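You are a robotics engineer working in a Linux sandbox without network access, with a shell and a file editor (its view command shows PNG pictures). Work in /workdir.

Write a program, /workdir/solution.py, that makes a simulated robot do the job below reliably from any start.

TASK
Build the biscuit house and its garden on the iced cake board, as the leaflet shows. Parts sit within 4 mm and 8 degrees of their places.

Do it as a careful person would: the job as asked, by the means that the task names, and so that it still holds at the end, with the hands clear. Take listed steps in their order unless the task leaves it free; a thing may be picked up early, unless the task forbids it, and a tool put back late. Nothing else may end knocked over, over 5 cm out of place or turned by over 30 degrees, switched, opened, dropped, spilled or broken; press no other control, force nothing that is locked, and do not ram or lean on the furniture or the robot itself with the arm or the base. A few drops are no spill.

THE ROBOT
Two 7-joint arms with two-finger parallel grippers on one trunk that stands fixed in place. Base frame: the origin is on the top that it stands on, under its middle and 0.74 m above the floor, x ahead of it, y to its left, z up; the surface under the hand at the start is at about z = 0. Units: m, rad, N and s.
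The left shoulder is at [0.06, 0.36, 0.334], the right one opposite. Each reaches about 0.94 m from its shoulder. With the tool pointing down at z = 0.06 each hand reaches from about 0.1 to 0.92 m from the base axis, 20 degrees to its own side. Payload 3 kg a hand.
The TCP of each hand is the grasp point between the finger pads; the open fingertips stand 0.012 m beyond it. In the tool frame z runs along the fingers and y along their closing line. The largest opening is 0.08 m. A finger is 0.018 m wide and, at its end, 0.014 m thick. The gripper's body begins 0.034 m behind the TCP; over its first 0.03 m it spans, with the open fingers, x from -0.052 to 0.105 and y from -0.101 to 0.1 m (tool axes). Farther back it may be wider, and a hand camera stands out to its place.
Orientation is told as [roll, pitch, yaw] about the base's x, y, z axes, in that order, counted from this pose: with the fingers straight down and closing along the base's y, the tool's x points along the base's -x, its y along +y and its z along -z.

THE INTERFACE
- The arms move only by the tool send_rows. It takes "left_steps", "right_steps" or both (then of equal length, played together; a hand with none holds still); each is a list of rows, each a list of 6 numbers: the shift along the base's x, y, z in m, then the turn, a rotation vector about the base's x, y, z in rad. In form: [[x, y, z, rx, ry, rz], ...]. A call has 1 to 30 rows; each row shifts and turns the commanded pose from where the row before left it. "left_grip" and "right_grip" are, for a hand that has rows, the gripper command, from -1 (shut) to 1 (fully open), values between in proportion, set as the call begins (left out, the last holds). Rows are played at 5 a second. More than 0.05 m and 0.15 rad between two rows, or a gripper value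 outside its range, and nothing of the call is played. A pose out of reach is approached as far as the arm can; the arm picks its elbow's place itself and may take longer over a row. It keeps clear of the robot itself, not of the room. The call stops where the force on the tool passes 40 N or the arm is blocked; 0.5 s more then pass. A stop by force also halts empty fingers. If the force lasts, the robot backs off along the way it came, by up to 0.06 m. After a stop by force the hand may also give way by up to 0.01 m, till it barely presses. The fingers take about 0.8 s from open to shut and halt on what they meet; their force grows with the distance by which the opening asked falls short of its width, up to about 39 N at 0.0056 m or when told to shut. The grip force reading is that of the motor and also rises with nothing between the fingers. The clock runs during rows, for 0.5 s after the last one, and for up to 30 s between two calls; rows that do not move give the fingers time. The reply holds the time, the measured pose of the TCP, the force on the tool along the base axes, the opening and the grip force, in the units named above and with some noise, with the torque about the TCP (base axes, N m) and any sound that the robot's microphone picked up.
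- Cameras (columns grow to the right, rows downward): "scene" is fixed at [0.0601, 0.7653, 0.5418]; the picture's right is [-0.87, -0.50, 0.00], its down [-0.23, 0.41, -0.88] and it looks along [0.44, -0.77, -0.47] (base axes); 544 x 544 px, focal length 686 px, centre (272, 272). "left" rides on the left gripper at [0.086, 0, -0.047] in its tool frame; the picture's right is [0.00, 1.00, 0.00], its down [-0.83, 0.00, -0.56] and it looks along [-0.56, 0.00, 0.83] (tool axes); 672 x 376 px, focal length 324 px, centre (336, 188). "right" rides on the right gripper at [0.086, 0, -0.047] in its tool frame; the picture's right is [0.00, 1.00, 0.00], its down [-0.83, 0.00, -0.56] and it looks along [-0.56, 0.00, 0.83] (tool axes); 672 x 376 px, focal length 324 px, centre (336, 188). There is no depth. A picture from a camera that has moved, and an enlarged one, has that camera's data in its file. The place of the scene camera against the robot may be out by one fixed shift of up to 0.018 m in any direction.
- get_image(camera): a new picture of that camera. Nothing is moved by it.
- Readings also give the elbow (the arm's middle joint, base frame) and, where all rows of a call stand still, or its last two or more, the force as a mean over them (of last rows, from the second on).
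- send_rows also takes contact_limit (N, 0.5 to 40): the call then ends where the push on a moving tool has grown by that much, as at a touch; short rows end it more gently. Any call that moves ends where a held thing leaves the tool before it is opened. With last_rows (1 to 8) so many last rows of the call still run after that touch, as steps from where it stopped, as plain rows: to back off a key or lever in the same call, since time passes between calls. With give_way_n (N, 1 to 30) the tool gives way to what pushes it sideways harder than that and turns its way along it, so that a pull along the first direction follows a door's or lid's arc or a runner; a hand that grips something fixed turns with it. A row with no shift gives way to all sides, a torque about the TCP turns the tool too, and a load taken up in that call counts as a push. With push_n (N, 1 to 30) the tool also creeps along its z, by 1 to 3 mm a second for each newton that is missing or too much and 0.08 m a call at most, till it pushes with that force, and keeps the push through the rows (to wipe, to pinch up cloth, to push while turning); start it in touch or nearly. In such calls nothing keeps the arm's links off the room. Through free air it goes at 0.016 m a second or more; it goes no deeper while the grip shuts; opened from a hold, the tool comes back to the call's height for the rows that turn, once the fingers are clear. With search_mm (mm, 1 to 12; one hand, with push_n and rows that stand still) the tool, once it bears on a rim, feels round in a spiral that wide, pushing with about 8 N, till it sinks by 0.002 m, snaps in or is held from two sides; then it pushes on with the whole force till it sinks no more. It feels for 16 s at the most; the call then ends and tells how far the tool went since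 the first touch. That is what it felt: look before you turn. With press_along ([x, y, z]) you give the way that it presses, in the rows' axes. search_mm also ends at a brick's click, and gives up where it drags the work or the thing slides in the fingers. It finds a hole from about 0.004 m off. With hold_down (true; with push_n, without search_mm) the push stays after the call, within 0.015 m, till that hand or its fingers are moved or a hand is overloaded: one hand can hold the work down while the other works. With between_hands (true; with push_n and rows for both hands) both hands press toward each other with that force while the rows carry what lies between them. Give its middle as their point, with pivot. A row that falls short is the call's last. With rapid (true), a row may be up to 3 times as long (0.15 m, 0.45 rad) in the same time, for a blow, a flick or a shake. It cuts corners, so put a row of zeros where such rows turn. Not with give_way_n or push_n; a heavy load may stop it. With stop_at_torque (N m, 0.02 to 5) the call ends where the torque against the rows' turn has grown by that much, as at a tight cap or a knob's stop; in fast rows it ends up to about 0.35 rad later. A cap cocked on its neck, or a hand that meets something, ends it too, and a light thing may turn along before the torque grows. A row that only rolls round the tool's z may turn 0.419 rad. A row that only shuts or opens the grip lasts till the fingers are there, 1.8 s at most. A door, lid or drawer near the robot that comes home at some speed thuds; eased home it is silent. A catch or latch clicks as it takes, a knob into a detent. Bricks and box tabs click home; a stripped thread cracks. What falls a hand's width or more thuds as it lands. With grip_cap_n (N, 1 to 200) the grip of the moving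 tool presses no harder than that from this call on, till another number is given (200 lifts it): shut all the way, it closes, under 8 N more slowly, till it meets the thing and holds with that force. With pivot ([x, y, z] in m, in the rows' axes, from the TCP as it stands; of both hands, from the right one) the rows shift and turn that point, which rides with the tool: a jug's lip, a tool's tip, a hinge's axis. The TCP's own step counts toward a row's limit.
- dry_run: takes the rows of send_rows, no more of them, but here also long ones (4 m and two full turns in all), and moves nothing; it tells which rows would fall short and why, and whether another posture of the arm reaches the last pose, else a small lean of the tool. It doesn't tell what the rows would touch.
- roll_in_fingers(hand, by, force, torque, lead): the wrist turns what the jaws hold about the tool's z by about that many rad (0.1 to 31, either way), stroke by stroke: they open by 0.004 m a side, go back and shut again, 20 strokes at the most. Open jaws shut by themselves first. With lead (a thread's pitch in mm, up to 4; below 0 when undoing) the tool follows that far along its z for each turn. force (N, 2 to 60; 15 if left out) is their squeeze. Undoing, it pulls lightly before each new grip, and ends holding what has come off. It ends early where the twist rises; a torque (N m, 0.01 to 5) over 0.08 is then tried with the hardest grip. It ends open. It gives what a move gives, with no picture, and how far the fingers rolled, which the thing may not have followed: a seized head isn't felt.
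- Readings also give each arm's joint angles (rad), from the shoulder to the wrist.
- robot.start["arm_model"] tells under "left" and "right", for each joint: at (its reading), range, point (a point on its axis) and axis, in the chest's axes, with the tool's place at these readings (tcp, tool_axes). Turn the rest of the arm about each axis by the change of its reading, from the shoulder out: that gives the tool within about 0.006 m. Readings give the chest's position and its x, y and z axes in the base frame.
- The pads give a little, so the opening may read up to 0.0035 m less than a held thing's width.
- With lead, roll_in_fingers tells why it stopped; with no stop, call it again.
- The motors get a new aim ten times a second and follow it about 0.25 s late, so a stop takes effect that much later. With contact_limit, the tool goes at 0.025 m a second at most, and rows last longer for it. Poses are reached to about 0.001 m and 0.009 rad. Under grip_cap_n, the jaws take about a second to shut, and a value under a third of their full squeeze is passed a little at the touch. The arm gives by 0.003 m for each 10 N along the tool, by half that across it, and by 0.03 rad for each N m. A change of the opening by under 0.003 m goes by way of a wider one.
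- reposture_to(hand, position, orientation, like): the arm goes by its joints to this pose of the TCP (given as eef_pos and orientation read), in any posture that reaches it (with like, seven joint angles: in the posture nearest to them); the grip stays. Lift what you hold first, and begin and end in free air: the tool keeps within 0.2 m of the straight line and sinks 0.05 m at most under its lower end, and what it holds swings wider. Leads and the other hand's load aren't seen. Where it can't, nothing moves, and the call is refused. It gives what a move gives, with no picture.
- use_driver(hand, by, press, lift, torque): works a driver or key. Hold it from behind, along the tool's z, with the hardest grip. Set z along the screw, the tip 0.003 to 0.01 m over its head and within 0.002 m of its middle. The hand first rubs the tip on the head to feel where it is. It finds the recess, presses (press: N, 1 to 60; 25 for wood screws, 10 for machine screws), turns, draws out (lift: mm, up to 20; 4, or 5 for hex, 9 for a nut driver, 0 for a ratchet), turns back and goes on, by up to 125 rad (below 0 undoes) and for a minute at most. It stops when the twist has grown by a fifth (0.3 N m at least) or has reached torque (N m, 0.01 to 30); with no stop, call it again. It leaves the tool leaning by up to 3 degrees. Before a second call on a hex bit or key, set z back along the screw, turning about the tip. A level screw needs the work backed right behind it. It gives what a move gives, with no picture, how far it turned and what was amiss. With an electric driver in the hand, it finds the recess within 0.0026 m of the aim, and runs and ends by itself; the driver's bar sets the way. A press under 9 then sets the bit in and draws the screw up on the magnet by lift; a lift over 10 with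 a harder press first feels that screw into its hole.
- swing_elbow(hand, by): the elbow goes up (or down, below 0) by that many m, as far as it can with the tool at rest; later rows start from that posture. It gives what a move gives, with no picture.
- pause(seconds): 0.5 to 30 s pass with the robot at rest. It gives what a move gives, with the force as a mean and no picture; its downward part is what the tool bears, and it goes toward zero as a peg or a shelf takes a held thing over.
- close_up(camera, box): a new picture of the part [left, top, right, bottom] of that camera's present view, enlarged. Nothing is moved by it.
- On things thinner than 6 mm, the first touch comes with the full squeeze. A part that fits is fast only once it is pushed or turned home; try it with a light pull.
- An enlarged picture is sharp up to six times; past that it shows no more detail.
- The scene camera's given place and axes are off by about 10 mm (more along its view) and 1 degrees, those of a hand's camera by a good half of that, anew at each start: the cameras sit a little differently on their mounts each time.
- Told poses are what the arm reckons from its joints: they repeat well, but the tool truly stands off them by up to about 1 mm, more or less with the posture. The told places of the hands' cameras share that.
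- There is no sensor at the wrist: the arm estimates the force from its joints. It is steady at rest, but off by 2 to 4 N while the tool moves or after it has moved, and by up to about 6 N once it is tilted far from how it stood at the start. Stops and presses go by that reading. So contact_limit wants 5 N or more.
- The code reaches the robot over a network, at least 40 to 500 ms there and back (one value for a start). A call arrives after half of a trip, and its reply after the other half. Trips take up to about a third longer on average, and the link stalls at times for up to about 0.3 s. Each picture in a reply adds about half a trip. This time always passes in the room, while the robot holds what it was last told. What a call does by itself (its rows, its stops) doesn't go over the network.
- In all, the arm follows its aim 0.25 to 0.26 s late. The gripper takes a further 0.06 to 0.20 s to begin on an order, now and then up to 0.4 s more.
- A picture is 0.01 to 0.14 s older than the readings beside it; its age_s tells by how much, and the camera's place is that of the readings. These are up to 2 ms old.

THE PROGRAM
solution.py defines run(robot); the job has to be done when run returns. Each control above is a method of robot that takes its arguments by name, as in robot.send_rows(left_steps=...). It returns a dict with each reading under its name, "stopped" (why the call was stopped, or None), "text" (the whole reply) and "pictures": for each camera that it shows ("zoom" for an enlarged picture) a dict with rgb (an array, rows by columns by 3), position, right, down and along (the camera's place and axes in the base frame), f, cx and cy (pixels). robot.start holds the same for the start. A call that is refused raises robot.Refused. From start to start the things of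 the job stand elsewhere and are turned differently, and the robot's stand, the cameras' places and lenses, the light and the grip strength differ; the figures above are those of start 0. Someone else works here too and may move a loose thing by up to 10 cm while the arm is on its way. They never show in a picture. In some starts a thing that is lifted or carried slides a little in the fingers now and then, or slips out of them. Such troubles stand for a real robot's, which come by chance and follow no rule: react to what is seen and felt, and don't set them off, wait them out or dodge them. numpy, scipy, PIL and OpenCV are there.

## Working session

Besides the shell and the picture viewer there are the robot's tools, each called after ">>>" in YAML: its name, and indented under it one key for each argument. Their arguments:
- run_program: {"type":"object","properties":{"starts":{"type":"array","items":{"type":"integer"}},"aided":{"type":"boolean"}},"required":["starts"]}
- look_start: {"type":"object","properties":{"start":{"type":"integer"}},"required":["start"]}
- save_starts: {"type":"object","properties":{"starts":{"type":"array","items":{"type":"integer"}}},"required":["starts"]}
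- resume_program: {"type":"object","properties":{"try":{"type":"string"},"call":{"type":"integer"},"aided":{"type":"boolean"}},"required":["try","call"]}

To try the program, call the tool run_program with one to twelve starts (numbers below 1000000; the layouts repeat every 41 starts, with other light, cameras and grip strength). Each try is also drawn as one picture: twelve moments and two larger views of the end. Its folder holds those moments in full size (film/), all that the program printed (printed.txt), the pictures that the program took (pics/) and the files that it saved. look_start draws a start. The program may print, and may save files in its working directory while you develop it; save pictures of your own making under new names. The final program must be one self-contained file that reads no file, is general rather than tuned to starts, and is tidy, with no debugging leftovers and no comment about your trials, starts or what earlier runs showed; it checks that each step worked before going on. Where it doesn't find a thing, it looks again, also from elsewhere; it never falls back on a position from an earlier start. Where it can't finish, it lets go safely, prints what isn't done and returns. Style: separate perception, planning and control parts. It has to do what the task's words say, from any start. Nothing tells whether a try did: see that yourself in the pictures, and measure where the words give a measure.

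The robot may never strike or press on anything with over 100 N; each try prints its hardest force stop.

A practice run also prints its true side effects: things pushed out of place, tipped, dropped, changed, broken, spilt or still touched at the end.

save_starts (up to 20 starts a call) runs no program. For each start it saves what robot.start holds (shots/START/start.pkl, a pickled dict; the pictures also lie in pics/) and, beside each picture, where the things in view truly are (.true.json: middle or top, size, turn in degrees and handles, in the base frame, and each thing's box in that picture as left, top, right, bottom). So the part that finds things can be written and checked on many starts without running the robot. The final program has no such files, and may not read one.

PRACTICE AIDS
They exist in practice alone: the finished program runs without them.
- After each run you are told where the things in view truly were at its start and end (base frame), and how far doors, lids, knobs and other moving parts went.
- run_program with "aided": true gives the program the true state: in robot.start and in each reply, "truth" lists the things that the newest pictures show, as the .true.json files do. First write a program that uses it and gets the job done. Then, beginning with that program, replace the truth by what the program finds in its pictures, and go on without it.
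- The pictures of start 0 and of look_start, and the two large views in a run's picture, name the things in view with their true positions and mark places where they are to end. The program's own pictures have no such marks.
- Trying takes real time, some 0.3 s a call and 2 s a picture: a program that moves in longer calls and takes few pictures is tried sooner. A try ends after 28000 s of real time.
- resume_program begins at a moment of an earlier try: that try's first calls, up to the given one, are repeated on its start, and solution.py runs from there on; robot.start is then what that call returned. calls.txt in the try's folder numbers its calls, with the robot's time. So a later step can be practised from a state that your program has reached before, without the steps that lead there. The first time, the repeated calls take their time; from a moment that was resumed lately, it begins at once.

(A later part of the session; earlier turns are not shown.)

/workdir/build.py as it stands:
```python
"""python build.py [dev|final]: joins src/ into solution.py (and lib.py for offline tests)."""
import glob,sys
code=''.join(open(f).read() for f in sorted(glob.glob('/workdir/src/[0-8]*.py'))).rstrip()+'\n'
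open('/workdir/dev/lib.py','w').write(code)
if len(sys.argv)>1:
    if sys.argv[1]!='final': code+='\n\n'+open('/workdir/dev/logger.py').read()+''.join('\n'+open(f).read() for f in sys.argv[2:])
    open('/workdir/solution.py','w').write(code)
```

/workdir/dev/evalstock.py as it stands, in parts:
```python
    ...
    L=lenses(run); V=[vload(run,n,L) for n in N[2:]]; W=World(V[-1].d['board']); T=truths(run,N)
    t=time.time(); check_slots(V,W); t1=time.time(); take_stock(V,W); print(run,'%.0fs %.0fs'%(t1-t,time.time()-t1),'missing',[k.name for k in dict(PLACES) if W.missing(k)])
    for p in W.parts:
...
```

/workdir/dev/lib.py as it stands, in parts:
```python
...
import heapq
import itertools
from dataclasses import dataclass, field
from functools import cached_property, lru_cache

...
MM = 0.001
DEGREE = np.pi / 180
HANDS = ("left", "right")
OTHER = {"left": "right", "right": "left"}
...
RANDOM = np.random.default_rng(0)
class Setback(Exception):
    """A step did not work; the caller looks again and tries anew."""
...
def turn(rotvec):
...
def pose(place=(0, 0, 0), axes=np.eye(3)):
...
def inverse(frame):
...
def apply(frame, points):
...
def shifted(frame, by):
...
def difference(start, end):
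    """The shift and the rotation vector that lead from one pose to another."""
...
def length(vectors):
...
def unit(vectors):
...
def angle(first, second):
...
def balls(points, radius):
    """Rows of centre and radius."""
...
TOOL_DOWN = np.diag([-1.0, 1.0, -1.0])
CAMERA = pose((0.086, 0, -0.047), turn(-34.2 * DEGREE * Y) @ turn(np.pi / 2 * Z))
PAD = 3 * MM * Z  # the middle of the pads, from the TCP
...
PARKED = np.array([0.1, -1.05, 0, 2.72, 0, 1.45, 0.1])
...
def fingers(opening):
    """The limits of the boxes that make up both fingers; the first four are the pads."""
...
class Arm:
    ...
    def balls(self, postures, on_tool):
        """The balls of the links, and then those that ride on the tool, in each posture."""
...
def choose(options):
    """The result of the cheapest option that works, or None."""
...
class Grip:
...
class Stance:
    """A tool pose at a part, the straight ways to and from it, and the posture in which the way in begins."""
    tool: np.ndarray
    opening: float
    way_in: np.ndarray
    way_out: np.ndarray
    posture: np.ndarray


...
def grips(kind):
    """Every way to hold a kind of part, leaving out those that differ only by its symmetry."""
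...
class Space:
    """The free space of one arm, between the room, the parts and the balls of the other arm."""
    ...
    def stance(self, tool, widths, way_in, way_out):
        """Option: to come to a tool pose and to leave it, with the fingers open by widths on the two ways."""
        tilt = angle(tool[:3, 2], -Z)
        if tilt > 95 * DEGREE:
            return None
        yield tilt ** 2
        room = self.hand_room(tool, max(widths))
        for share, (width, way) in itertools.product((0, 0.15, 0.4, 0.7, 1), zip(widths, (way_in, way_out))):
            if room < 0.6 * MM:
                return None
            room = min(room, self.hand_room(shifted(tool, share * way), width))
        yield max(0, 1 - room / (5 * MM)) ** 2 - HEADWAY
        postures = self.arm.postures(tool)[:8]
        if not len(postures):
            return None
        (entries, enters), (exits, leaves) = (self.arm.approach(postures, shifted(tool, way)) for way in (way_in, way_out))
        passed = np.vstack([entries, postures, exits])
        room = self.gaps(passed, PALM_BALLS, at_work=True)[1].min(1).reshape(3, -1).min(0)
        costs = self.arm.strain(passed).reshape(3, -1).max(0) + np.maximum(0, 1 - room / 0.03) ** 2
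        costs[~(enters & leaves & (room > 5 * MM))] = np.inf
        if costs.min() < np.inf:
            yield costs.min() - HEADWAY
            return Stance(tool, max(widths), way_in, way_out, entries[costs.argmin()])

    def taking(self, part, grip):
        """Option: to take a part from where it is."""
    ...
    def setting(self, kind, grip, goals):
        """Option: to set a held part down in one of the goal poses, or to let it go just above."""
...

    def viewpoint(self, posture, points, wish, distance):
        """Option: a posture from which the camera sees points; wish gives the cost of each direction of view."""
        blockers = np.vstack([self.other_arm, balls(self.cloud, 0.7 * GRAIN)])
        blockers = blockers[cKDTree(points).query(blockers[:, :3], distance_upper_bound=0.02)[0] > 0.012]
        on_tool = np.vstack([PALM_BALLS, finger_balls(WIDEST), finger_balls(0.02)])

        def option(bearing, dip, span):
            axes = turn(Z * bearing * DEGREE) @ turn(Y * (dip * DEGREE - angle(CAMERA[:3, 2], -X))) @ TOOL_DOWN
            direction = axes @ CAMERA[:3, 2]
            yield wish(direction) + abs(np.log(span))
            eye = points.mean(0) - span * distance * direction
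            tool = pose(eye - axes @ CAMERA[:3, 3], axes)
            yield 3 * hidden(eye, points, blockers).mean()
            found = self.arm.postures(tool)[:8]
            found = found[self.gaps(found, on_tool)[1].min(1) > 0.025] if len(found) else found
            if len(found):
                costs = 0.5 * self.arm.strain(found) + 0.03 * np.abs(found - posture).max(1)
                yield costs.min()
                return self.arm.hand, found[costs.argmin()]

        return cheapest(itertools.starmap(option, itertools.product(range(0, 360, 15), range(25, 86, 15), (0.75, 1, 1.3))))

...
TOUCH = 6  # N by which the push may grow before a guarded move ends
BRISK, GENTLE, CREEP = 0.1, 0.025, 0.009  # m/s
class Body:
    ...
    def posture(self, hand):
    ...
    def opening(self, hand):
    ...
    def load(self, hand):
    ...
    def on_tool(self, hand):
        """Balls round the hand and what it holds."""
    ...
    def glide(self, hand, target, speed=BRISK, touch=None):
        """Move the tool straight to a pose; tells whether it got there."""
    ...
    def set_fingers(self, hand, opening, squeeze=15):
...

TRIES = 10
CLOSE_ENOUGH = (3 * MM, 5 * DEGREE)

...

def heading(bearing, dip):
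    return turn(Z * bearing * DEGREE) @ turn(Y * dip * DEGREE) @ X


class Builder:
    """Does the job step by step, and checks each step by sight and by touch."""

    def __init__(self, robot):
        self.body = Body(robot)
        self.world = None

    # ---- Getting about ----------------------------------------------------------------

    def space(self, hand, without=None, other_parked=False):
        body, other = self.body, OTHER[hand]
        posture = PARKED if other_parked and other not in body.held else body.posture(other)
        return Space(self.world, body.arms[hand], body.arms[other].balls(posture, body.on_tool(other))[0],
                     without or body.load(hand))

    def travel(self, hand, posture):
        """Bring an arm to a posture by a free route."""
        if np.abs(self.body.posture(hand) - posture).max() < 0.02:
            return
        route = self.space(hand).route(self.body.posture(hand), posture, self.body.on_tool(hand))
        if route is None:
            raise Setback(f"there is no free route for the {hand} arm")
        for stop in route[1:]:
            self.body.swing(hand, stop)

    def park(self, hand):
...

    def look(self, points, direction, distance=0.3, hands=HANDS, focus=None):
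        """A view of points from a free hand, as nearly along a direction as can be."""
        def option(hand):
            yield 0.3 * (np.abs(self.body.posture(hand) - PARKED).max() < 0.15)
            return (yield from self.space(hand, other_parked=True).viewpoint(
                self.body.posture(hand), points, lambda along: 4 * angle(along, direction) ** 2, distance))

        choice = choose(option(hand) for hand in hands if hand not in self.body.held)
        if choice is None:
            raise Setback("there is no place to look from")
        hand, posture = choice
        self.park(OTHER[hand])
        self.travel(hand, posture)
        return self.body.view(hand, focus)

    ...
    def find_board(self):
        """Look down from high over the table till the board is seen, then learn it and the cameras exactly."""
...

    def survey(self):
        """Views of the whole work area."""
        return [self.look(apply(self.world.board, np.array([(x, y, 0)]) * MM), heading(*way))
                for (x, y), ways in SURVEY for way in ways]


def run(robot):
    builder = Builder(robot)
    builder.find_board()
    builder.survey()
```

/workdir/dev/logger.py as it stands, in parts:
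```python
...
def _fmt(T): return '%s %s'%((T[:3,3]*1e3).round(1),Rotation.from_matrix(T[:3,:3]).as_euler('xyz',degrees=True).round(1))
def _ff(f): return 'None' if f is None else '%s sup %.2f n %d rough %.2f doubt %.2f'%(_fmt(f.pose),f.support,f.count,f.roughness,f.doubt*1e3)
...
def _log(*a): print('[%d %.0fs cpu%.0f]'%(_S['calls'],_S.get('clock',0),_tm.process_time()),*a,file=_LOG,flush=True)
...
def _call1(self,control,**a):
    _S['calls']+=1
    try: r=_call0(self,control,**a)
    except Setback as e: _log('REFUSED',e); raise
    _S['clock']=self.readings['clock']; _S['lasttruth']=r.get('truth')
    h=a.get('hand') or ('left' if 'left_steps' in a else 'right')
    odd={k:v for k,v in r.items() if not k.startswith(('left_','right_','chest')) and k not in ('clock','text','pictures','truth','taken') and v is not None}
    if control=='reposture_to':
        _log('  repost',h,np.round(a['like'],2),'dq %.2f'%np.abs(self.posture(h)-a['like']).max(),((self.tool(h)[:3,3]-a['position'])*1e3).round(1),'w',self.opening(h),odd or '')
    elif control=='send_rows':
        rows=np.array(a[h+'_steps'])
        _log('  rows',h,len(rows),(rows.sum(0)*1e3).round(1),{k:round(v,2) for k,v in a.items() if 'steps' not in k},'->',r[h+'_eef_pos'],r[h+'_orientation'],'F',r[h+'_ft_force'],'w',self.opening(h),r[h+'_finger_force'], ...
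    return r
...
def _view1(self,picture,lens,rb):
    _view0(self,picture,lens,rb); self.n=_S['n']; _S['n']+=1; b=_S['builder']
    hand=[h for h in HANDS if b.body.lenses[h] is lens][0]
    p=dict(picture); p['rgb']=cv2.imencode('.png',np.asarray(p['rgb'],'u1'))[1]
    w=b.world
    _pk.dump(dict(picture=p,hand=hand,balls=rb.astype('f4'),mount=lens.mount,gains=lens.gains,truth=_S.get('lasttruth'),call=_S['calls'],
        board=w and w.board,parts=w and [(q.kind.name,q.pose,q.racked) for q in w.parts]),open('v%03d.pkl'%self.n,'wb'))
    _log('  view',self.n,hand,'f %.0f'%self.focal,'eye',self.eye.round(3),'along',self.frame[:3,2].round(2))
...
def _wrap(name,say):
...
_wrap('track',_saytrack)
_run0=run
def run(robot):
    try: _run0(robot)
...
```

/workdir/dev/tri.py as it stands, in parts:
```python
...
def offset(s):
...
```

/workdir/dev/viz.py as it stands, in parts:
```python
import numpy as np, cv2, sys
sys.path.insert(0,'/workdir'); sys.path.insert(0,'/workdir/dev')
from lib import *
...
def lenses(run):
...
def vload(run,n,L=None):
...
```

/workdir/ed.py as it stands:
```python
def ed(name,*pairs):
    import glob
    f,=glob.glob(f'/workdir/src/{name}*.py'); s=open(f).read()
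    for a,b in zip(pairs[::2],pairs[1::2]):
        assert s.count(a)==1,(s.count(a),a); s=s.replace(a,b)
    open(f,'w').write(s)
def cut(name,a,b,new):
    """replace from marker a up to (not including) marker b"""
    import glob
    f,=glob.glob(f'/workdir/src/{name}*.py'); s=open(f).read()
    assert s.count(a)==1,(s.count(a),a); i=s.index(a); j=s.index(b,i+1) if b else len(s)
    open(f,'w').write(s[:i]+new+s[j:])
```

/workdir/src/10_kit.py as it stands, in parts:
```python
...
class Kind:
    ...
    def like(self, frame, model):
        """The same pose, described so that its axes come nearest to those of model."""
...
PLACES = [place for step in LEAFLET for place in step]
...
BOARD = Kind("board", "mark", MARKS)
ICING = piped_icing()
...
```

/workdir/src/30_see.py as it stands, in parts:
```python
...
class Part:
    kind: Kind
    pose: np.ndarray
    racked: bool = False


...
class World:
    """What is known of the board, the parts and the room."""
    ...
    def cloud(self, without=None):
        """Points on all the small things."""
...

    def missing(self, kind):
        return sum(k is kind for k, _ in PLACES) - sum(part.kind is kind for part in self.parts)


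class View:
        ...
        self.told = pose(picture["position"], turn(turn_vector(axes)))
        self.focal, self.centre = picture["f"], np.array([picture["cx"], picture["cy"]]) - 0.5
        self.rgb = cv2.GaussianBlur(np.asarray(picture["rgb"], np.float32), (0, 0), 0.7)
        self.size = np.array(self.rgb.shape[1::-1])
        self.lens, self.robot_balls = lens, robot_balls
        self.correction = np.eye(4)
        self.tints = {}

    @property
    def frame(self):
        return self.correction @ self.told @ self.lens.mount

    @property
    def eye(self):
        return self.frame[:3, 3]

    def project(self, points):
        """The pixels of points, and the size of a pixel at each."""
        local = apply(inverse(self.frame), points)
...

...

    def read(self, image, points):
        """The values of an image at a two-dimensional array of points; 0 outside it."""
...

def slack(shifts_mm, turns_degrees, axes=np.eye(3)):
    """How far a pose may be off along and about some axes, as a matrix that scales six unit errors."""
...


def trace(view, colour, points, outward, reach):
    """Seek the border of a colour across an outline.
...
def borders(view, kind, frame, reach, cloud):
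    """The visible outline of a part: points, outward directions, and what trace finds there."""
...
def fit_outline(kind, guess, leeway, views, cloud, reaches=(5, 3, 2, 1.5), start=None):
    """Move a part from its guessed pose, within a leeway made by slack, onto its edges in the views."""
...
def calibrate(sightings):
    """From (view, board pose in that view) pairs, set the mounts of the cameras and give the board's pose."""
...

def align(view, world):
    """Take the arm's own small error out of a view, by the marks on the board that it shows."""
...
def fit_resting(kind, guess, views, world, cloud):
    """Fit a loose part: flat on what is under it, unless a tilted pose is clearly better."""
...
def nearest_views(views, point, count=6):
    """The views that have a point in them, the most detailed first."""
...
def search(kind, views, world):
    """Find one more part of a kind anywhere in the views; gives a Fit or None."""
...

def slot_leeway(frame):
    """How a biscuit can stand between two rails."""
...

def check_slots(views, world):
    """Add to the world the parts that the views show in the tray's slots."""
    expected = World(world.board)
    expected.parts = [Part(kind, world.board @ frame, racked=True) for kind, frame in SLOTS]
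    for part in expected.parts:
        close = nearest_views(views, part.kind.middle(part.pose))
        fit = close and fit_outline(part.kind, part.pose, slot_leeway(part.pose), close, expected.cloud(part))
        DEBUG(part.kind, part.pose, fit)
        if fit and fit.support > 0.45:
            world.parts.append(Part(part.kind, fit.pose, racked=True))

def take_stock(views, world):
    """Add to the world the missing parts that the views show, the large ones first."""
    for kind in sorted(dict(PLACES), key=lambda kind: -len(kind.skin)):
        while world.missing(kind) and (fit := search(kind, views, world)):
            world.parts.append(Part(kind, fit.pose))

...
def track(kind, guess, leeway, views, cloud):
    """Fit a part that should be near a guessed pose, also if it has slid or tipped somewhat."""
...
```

View /tmp/a.png

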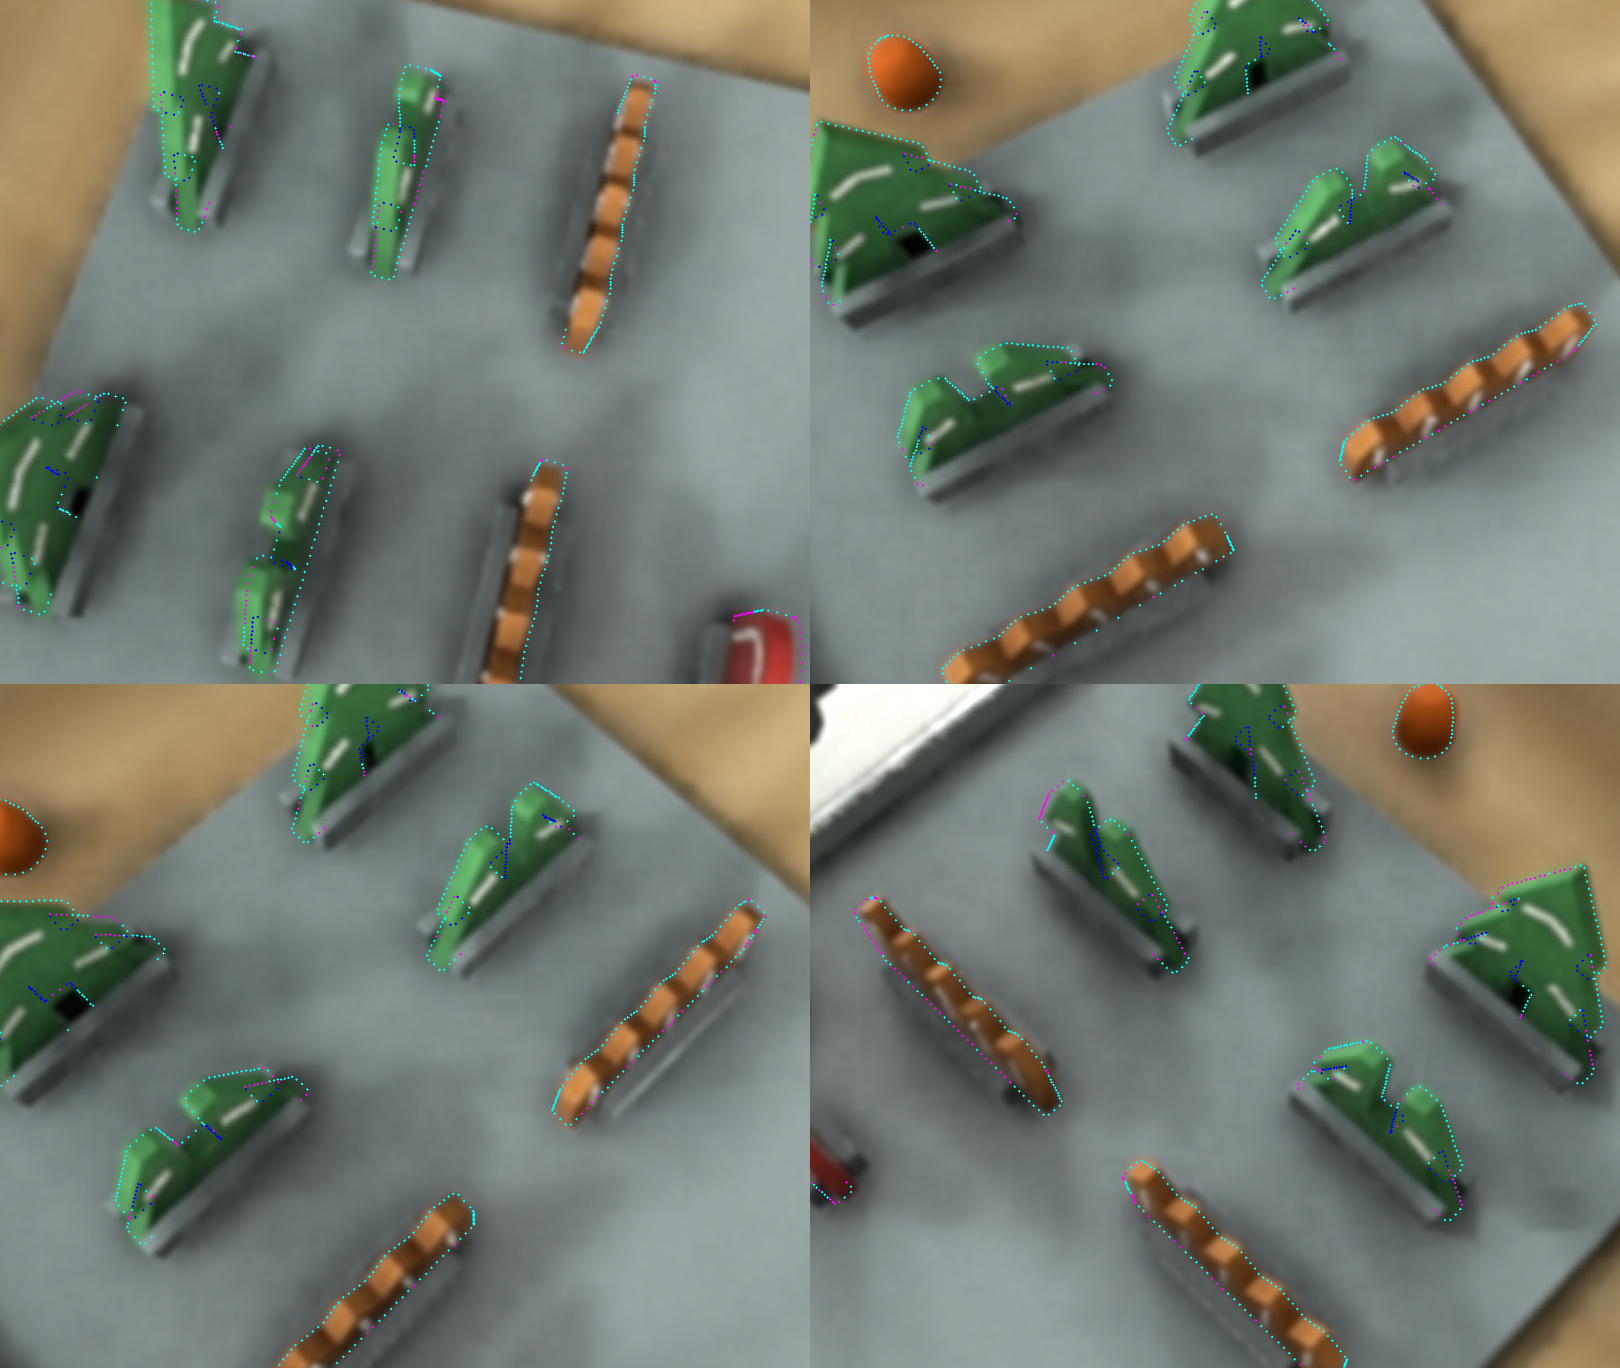

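```bash
cd /workdir && cat > /tmp/c.py <<'E'
import sys; sys.path.insert(0,'/workdir/dev')
from viz import *
import tri
for run in sys.argv[1:]:
    n=int(run.split('start')[1]); true=pose(tri.offset(n)+[.355,-.005,.022])
    L=lenses(run); V=[vload(run,k,L) for k in range(0,23)]
    lines=[]
    for v in V:
        f=fit_outline(BOARD,true,slack(3,1),[v],apply(true,ICING),(4,3,2,1.2))
        if f.count<25 or f.support<.7: continue
        p,o,d,found,_=borders(v,BOARD,f.pose,1.2*MM,apply(f.pose,ICING))
        uv=(v.project((p+o*d[:,None])[found])[0]-v.centre)/v.focal
        nn=unit(v.project((p+o*MM)[found])[0]-v.project(p[found])[0])
        t=unit(np.cross(o,p-v.eye))[found]; tt=unit(v.project(p[found]+t*MM)[0]-v.project(p[found])[0]); nn=np.c_[-tt[:,1],tt[:,0]]
        lines.append((v,HANDS.index(v.d['hand']),apply(inverse(f.pose),p[found]),uv,nn))
    for lensp in (1e-6,1):
        sc=np.r_[np.tile([.006]*3+[.012]*3+[.02*lensp,.05*lensp],2),np.tile([.0003]*3+[.0007]*3,len(lines))]
        def res(x,full=False):
            val=x*sc; out=[]
            for k,(v,h,P,uv,nn) in enumerate(lines):
                m=val[8*h:8*h+8]; s=val[16+6*k:22+6*k]
                loc=apply(inverse(v.told@pose(m[:3],turn(m[3:6]))@pose(s[:3],turn(s[3:])))@true,P); q=loc[:,:2]/loc[:,2:]
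                q=q*(1+m[6]+m[7]*(q**2).sum(1,keepdims=True))
                out.append(((q-uv)*nn).sum(1)*loc[:,2]/.0003)
            g=np.concatenate(out); return np.r_[g/(1+g**2)**.25,x]
        r=least_squares(res,np.zeros(len(sc)),method='lm',ftol=1e-5); val=r.x*sc
        print(run,len(lines),'cost %.0f prior %.0f'%(r.cost,(r.x**2).sum()/2),(val[:8]*1e3).round(1),(val[8:16]*1e3).round(1))
E
python /tmp/c.py 009_start0 009_start5 009_start7 009_start11 009_start16 009_start37
```

```text
009_start0 20 cost 1315 prior 30 [ 1.2 -1.   0.5 -8.4 -1.4 -2.7 -0.  -0. ] [ 5.3  2.1  0.2  9.3 -7.5 -5.   0.  -0. ]
009_start0 20 cost 1305 prior 27 [ 1.1 -0.9  1.5 -8.  -1.1 -2.7 -3.1 -1.3] [ 5.6  2.5  2.1 10.9 -8.5 -5.1 -6.7 -2.6]
009_start5 22 cost 1660 prior 36 [-3.2 -4.3  4.5 -3.8  1.4  5.3  0.  -0. ] [-7.8 -5.8 -0.  -7.8  1.5  1.2 -0.  -0. ]
009_start5 22 cost 1651 prior 38 [-3.3 -4.3  5.  -3.6  1.7  5.3 -1.6 -0.8] [ -7.7  -4.8   3.6  -4.2   1.1   1.  -13.9   0. ]
009_start7 20 cost 1702 prior 20 [  0.1   1.2 -10.1   4.4   2.4  -1.4  -0.   -0. ] [ 5.6  1.4  4.6  0.2  2.  -3.4 -0.  -0. ]
009_start7 20 cost 1683 prior 22 [-0.1  1.4 -8.1  5.3  2.8 -1.4 -6.3 -1.6] [ 5.9  1.6  6.3  1.   0.6 -3.4 -5.3 -5.7]
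009_start11 21 cost 2017 prior 30 [-2.1 -0.7 -8.3 -1.4 -2.1  3.7 -0.  -0. ] [ -3.1  -3.7  -3.  -17.   -0.2   7.5  -0.   -0. ]
009_start11 21 cost 2006 prior 30 [-2.2 -0.6 -7.4 -0.8 -1.8  3.8 -3.3 -0.5] [ -3.2  -3.   -0.3 -14.4  -0.1   7.6  -9.7  -1.3]
009_start16 21 cost 1196 prior 46 [  0.5  -7.8  -1.2 -10.    5.3   5.1  -0.   -0. ] [-1.2 -1.8 -6.3 -5.2  6.5 -2.3 -0.  -0. ]
009_start16 21 cost 1188 prior 46 [ 0.4 -7.7 -0.6 -9.7  5.4  5.1 -1.8 -0.7] [-1.1 -1.4 -4.1 -3.7  6.2 -2.3 -8.  -0.8]
009_start37 19 cost 1693 prior 61 [-3.1 -5.9 -5.1  6.3  8.7 -5.5 -0.  -0. ] [  3.5  -0.8  -3.5   3.3 -10.1  -0.3  -0.   -0. ]
009_start37 19 cost 1684 prior 62 [-3.2 -5.8 -4.1  6.6  8.9 -5.5 -2.8 -1.6] [  3.8  -0.6  -2.4   4.1 -11.1  -0.3  -3.7  -2.6]
```

```bash
cd /workdir && cat > /tmp/e.py <<'E'
from ed import *
cut('30','def slack(','def trace(','''def slack(shifts_mm, turns_degrees, axes=np.eye(3), lever=np.zeros(3)):
    """How far a pose may be off along and about some axes, as a matrix that scales six unit errors.

    The lever leads from the point that the part would turn about to its middle.
    """
    result = np.kron(np.eye(2), axes) * np.r_[np.ones(3) * shifts_mm * MM, np.ones(3) * turns_degrees * DEGREE]
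    result[:3] += np.cross(result[3:].T, lever).T
    return result


''')
cut('30','def slot_leeway(','def check_slots(','''def leeway_at_rest(kind, frame):
    """How a part can be off while it rests: along and leaning if it stands between rails, else on the level."""
    if kind.is_plate and angle(frame[:3, 2], Z) < 30 * DEGREE:
        return slack((4, 1, 0.5), (4, 0.7, 1.5), frame[:3, :3], kind.middle(frame) - frame[:3, 3])
    return slack((4, 4, 1), (2, 2, 6))


''')
ed('30','slot_leeway(part.pose)','leeway_at_rest(part.kind, part.pose)',
'''def align(view, world):''','''def recalibrate(views, board):
    """The same with every view that shows some of the marks; those from afar fix how the board is turned."""
    fits = [fit_outline(BOARD, board, slack(3, 1), [view], apply(board, ICING), (4, 3, 2, 1.2)) for view in views]
    return calibrate([(view, fit.pose) for view, fit in zip(views, fits) if fit.good and fit.count > 25])


def align(view, world):''',
'''    racked: bool = False
''','''
    @property
    def middle(self):
        return self.kind.middle(self.pose)

    @property
    def points(self):
        return apply(self.pose, self.kind.probes)
''','Part(kind, world.board @ frame, racked=True)','Part(kind, world.board @ frame)','Part(part.kind, fit.pose, racked=True)','Part(part.kind, fit.pose)',
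'nearest_views(views, part.kind.middle(part.pose))','nearest_views(views, part.middle)',
'''    def missing(self, kind):
        return sum(k is kind for k, _ in PLACES) - sum(part.kind is kind for part in self.parts)
''','''    def missing(self):
        """A kind for each part whose place is not known."""
        return list((Counter(kind for kind, _ in PLACES) - Counter(part.kind for part in self.parts)).elements())
''','''    for kind in sorted(dict(PLACES), key=lambda kind: -len(kind.skin)):
        while world.missing(kind) and (fit := search(kind, views, world)):
''','''    for kind in sorted(world.missing(), key=lambda kind: -len(kind.skin)):
        if fit := search(kind, views, world):
''')
ed('00','import itertools\n','import itertools\nfrom collections import Counter\n')
ed('40','''and the posture in which the way in begins."""''','''and the arm's postures before, at and after it."""''',
'    posture: np.ndarray\n','    postures: np.ndarray\n','entries[costs.argmin()])','passed[costs.argmin()::len(postures)])')
cut('60','    def space(self','    def travel(','''    def space(self, hand, without=None, other_parked=False):
        body, other = self.body, OTHER[hand]
        postures = [PARKED if other_parked and other not in body.held else body.posture(other)]
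        if other in body.held:
            postures += self.claimed
        other_arm = body.arms[other].balls(np.array(postures), body.on_tool(other)).reshape(-1, 4)
        return Space(self.world, body.arms[hand], other_arm, without or body.load(hand))

''')
ed('60','''        self.world = None
''','''        self.world = None
        self.claimed = []  # postures that the arm with a part is about to pass through
        self.last_seen = None  # where a part went missing
''')
cut('60','    def survey(self)',None,'''    def survey(self):
        """Views of the whole work area."""
        return [self.look(apply(self.world.board, np.array([(x, y, 0)]) * MM), heading(*way))
                for (x, y), ways in SURVEY for way in ways]

    def explore(self):
        views = self.find_board() + self.survey()
        self.world = World(recalibrate(views, self.world.board))
        check_slots(views, self.world)
        take_stock(views, self.world)

    def seek(self):
        """Look for the missing parts: round where one was last seen, then everywhere."""
        views, first = [], RANDOM.uniform(0, 360)
        if self.last_seen is not None:
            below = np.array([(*self.last_seen[:2], self.world.board[2, 3])])
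            views = [self.look(below, heading(first + bearing, 65)) for bearing in range(0, 360, 90)]
            take_stock(views, self.world)
        if self.world.missing():
            take_stock(views + self.survey(), self.world)

    def lose(self, part, why):
        self.world.parts.remove(part)
        self.last_seen = part.middle
        raise Setback(why)

    def look_round(self, part, bearings):
        """Close views of a part from several sides."""
        first = np.degrees(np.arctan2(*(part.middle - self.world.board[:3, 3])[1::-1])) + RANDOM.uniform(-20, 20)
        return [self.look(part.points, heading(first + bearing, 45), 0.22, focus=part.points) for bearing in bearings]

    def measure(self, part, leeway, views):
        """Bring a part's pose up to date from views; tells whether it is there."""
        for view in views:
            align(view, self.world)
        fit = track(part.kind, part.pose, leeway, views, self.world.cloud(part))
        if fit.good:
            part.pose = part.kind.like(fit.pose, part.pose)
        return fit.good

    def confirm(self, part, views):
        """Measure a resting part, from other sides too if these views do not show it; tells whether they did."""
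        leeway = leeway_at_rest(part.kind, part.pose)
        if self.measure(part, leeway, views):
            return True
        if not self.measure(part, 3 * leeway, self.look_round(part, (-70, 0, 70))):
            self.lose(part, "it is not where it was")
        return False

    # ---- Taking and setting down ------------------------------------------------------

    def take(self, transfer):
        body, hand, part, stance = self.body, transfer.hand, transfer.part, transfer.taking
        seat = inverse(stance.tool) @ part.pose
        self.park(OTHER[hand])
        body.set_fingers(hand, stance.opening)
        self.travel(hand, stance.postures[0])
        if not self.confirm(part, [body.view(hand, part.points)]) or not is_near(part.pose @ inverse(seat), stance.tool):
            raise Setback("it is not quite where it was")
        tool = part.pose @ inverse(seat)
        body.glide(hand, shifted(tool, 0.6 * stance.way_in), GENTLE)
        arrived = body.glide(hand, tool, CREEP, TOUCH)
        if arrived:
            body.set_fingers(hand, 0, part.kind.squeeze)
        if not arrived or abs(body.opening(hand) - transfer.grip.width) > 3 * MM:
            body.set_fingers(hand, stance.opening)
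            body.glide(hand, shifted(tool, stance.way_in), GENTLE)
            raise Setback("the fingers did not get round it")
        body.held[hand] = part, seat
        body.glide(hand, shifted(tool, stance.way_out), GENTLE)

    def check_hold(self, hand):
        part = self.body.load(hand)
        if self.body.opening(hand) < 2 * MM:
            del self.body.held[hand]
            self.lose(part, "it slipped out of the fingers")

    def measure_held(self, hand, views):
        """Learn how a part sits in the fingers."""
        self.check_hold(hand)
        part, tool = self.body.load(hand), self.body.tool(hand)
        if not self.measure(part, leeway_in_hand(part, tool), views):
            raise Setback("it is not to be made out in the fingers")
        self.body.held[hand] = part, inverse(tool) @ part.pose

    def set_down(self, transfer):
        body, hand, part, kind = self.body, transfer.hand, transfer.part, transfer.part.kind
        self.check_hold(hand)
        grip = Grip(inverse(body.held[hand][1]), transfer.grip.width)
        stance = choose([self.space(hand, other_parked=True).setting(kind, grip, [transfer.goal @ t for t in kind.twins])])
        if stance is None:
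            raise Setback("it cannot be set down as it is held")
        self.claimed = []
        self.park(OTHER[hand])
        self.travel(hand, stance.postures[0])
        self.claimed = list(stance.postures)
        self.check_hold(hand)
        self.measure_held(hand, [self.watch(hand), body.view(hand, part.points)])
        tool = kind.like(stance.tool @ inverse(grip.tool), part.pose) @ inverse(body.held[hand][1])
        if not is_near(tool, stance.tool):
            raise Setback("it has slid in the fingers")
        body.glide(hand, shifted(tool, (kind.sinks + 10) * MM * Z), GENTLE)
        self.measure_held(hand, [body.view(side, part.points) for side in HANDS])
        tool = kind.like(stance.tool @ inverse(grip.tool), part.pose) @ inverse(body.held[hand][1])
        body.glide(hand, shifted(tool, (kind.sinks + 4) * MM * Z), GENTLE)
        if not body.glide(hand, tool, CREEP, TOUCH):
            body.glide(hand, shifted(tool, stance.way_in), GENTLE)
            raise Setback("it met something on the way down")
        body.set_fingers(hand, stance.opening)
        del body.held[hand]
        body.glide(hand, shifted(tool, stance.way_out), GENTLE)
        part.pose = kind.like(transfer.goal, part.pose)
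        self.confirm(part, [body.view(side, part.points) for side in HANDS])

    def watch(self, hand):
        """A view by the other hand of what this one holds, across the line of its own camera."""
        part, tool = self.body.load(hand), self.body.tool(hand)
        own = unit(part.middle - apply(tool, CAMERA[:3, 3]))
        face = part.pose[:3, 1] * part.kind.is_plate

        def wish(along):
            return 2 * (along @ own) ** 2 + 2 * (0.85 - abs(along @ face)) ** 2 + 0.5 * along[2] ** 2

        return self.look(part.points, wish, 0.24, focus=part.points)

    # ---- The leaflet's steps ----------------------------------------------------------

    def sitting(self, kind, goal, within=CLOSE_ENOUGH):
        """The parts that sit at a place."""
        return [part for part in self.world.parts if part.kind is kind and part not in map(self.body.load, HANDS)
                and np.less(kind.offset(part.pose, goal), within).all()]

    def plan(self, kind, goal):
        """Choose a part, a hand and a grip that bring it to its place, or else onto its foot."""
        if self.world.missing():
            self.seek()
        used = [part for other, frame in PLACES for part in self.sitting(other, self.world.board @ frame, ROUGHLY)]
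        parts = self.sitting(kind, goal, ROUGHLY) or [p for p in self.world.parts if p.kind is kind and p not in used]
        for part in parts:
            if not kind.is_plate and part not in used:
                views = self.look_round(part, (-45, 45))
                fit = fit_resting(kind, part.pose, views, self.world, self.world.cloud(part))
                if not fit.good:
                    self.lose(part, "it is not where it was")
                part.pose = fit.pose
        spaces = [(self.space(hand, part, other_parked=True), part) for hand in HANDS for part in parts]
        transfer = choose(space.transfer(part, grip, goal) for space, part in spaces for grip in grips(kind))
        if transfer is None:
            raise Setback("no grip brings it to its place")
        return transfer

    def fill(self, kind, goal):
        """See to it that a part of a kind sits at a place."""
        transfer = None
        for _ in range(TRIES):
            if self.sitting(kind, goal):
                return
            try:
                if not self.body.held:
                    transfer = self.plan(kind, goal)
                    self.take(transfer)
                self.set_down(transfer)
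            except Setback as setback:
                print(f"{kind.name}: {setback}")
        if not self.sitting(kind, goal):
            raise Setback(f"the {kind.name} could not be brought to its place")

    def build(self):
        self.explore()
        for kind, frame in PLACES:
            self.fill(kind, self.world.board @ frame)
        for hand in HANDS:
            self.park(hand)


def run(robot):
    Builder(robot).build()
''')
ed('60','''def heading(bearing, dip):
    return turn(Z * bearing * DEGREE) @ turn(Y * dip * DEGREE) @ X
''','''def heading(bearing, dip):
    """The wish to look in a certain direction."""
    direction = turn(Z * bearing * DEGREE) @ turn(Y * dip * DEGREE) @ X
    return lambda along: 4 * angle(along, direction) ** 2


def is_near(tool, planned):
    """Whether a plan still holds for a corrected tool pose."""
    change = difference(planned, tool)
    return length(change[:3]) < 4 * MM and length(change[3:]) < 6 * DEGREE
''','def look(self, points, direction,','def look(self, points, wish,','as nearly along a direction as can be','from the direction that best meets a wish',
'''viewpoint(
                self.body.posture(hand), points, lambda along: 4 * angle(along, direction) ** 2, distance))''','''viewpoint(
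                self.body.posture(hand), points, wish, distance))''',
'TRIES = 10\n','TRIES = 4\nROUGHLY = (25 * MM, 45 * DEGREE)\n')
ed('30','def check_slots(','''def leeway_in_hand(part, tool):
    """How a held part can be off: it slides and turns between the pads."""
    return slack((2, 0.5, 2), (1.2, 3, 1.2), tool[:3, :3], part.middle - apply(tool, PAD))


def check_slots(''')
s=open('/workdir/dev/logger.py').read()
s=s.replace("and v is not None}","and v is not None and 'allow a turn' not in k}")
s=s.replace("(q.kind.name,q.pose,q.racked)","(q.kind.name,q.pose)")
s=s.replace("_run0=run\n","""_wrap('fit_resting',lambda r,k,*a:'%s %s'%(k.name,_ff(r)))
def _eul(T): return Rotation.from_matrix(T[:3,:3]@TOOL_DOWN).as_euler('xyz',degrees=True).round()
def _meth(name,say):
    f=getattr(Builder,name)
    def g(self,*a,**k):
        _log('>>',name,say(*a))
        try: return f(self,*a,**k)
        except Setback as e: _log('!!',name,e); raise
    setattr(Builder,name,g)
_meth('fill',lambda k,g:'%s %s'%(k.name,_fmt(g)))
_meth('take',lambda t:'%s %s grip %s tool %s q %s'%(t.hand,_fmt(t.part.pose),(t.grip.tool[:3,3]*1e3).round(),_eul(t.taking.tool),t.taking.postures[1].round(1)))
for _n in ('set_down','plan','seek'): _meth(_n,lambda *a:'')
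_run0=run
""")
open('/workdir/dev/logger.py','w').write(s)
E
python - < /tmp/e.py; python build.py dev; grep -m2 "allow" runs/009_start0/log.txt | cut -c1-400; sed -i 's/\[k.name for k in dict(PLACES) if W.missing(k)\]/[k.name for k in W.missing()]/; s/W=World(V\[-1\].d\[.board.\])/W=World(recalibrate(V,V[-1].d["board"])); print(fmt(W.board))/' dev/evalstock.py; time python dev/evalstock.py 009_start37 009_start11
```

```text
[1 3s cpu0]   rows left 10 [-182.6   -3.3   57.9   -0.5  498.    -2. ] {} -> [0.3789, 0.0302, 0.3596] [-0.004, 0.496, 0.0] F [0.4, 0.1, 1.8] w 0.08 0.0 {"left joints allow a turn about the tool's z of": [4.189, -1.396]}
[354.6  -4.7  22.3] [0.  0.  0.1]
009_start37 1s 13s missing []
  short tree half  [ 0.   1.  -0.5] tilt 3.3/0 yaw 90.7/-90.0 sup 0.81 n 408 r 0.50
  tall tree half   [ 1.4  1.4 -1.7] tilt 3.1/0 yaw 87.4/-90.0 sup 0.80 n 359 r 0.52
  tall tree half   [ 0.8  1.3 -2.1] tilt 1.0/0 yaw 91.2/-90.0 sup 0.79 n 329 r 0.48
  chimney          [-0.6  0.3 -0.4] tilt 0.2/0 yaw -80.8/-81.0 sup 0.84 n 500 r 0.50
  orange gumdrop   None tilt 1.7/None yaw 37.6/None sup 1.00 n 168 r 0.25
[ 355.2 -205.1   22.1] [0. 0. 0.]
009_start11 1s 11s missing []
  door             [ 0.3  0.1 -0.3] tilt 1.4/0 yaw 90.7/-90.0 sup 0.72 n 251 r 0.54
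  short tree half  [ 0.9  0.  -0.8] tilt 3.3/0 yaw 89.9/-90.0 sup 0.80 n 403 r 0.53
  chimney          [ 0.3  1.  -0.6] tilt 0.2/0 yaw 146.9/146.0 sup 0.86 n 468 r 0.39
real	0m31.580s
user	0m34.279s
sys	0m0.693s
```

>>> run_program:
  starts: [0]
  aided: true

```text
start 0: the program ran to its end; ended at 364 s after 183 calls; force stops 0; side effects: house door is still touched; picture: runs/010_start0/film.png
truly, at the start (base frame, m): biscuit wall middle [0.24, 0.285, 0.039], turned -90.0 degrees; biscuit roof middle [0.332, 0.285, 0.045], turned -90.0 degrees; biscuit gable middle [0.424, 0.285, 0.06], turned -90.0 degrees; biscuit fence middle [0.36, -0.24, 0.027], turned -90.0 degrees; short tree half middle [0.415, -0.24, 0.034], turned -90.0 degrees; tall tree half middle [0.47, -0.24, 0.048], turned -90.0 degrees; biscuit wall middle [0.286, 0.285, 0.039], turned -90.0 degrees; biscuit roof middle [0.378, 0.285, 0.045], turned -90.0 degrees; biscuit gable middle [0.47, 0.285, 0.06], turned -90.0 degrees; biscuit fence middle [0.36, -0.345, 0.027], turned -90.0 degrees; short tree half middle [0.415, -0.345, 0.034], turned -90.0 degrees; tall tree half middle [0.47, -0.345, 0.048], turned -90.0 degrees; biscuit door middle [0.305, -0.24, 0.032], turned -90.0 degrees; purple gumdrop middle [0.507, -0.389, 0.01], turned 66.0 degrees; orange gumdrop middle [0.496, -0.431, 0.01], turned -63.0 degrees; biscuit house leaflet middle [0.622, 0.198, 0.133], turned -93.0 degrees
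truly, at the end (base frame, m): biscuit wall middle [0.39, 0.015, 0.052], turned 179.0 degrees; biscuit roof middle [0.332, 0.285, 0.045], turned -90.0 degrees; biscuit gable middle [0.435, 0.053, 0.073], turned 90.0 degrees; biscuit fence middle [0.36, -0.24, 0.027], turned -90.0 degrees; tall tree half middle [0.47, -0.24, 0.048], turned -90.0 degrees; biscuit wall middle [0.391, 0.094, 0.052], turned 180.0 degrees; biscuit roof middle [0.378, 0.285, 0.045], turned -90.0 degrees; biscuit gable middle [0.346, 0.055, 0.073], turned -91.0 degrees; biscuit fence middle [0.36, -0.345, 0.027], turned -90.0 degrees; tall tree half middle [0.47, -0.345, 0.048], turned -90.0 degrees; biscuit door middle [0.327, 0.055, 0.1], turned 89.0 degrees; biscuit chimney middle [0.17, -0.22, 0.021], turned -153.0 degrees; yellow gumdrop middle [0.194, -0.137, 0.01], turned -126.0 degrees; iced cake board middle [0.355, -0.004, 0.021], turned -90.0 degrees; biscuit rack board middle [0.355, -0.005, 0.011], turned -90.0 degrees; biscuit house leaflet middle [0.622, 0.198, 0.133], turned -93.0 degrees
gable: it has slid in the fingers
door: the fingers did not get round it
door: it has slid in the fingers
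door: it cannot be set down as it is held
door: it cannot be set down as it is held
Traceback (most recent call last):
  File "solution.py", line 1700, in run
    try: _run0(robot)
         ~~~~~^^^^^^^
  File "solution.py", line 1636, in run
    Builder(robot).build()
    ~~~~~~~~~~~~~~~~~~~~^^
  File "solution.py", line 1630, in build
    self.fill(kind, self.world.board @ frame)
    ~~~~~~~~~^^^^^^^^^^^^^^^^^^^^^^^^^^^^^^^^
  File "solution.py", line 1692, in g
    try: return f(self,*a,**k)
                ~^^^^^^^^^^^^^
  File "solution.py", line 1625, in fill
    raise Setback(f"the {kind.name} could not be brought to its place")
<run_path>.Setback: the door could not be brought to its place

calls 183 views 57 clock 363.9 cpu 32
```

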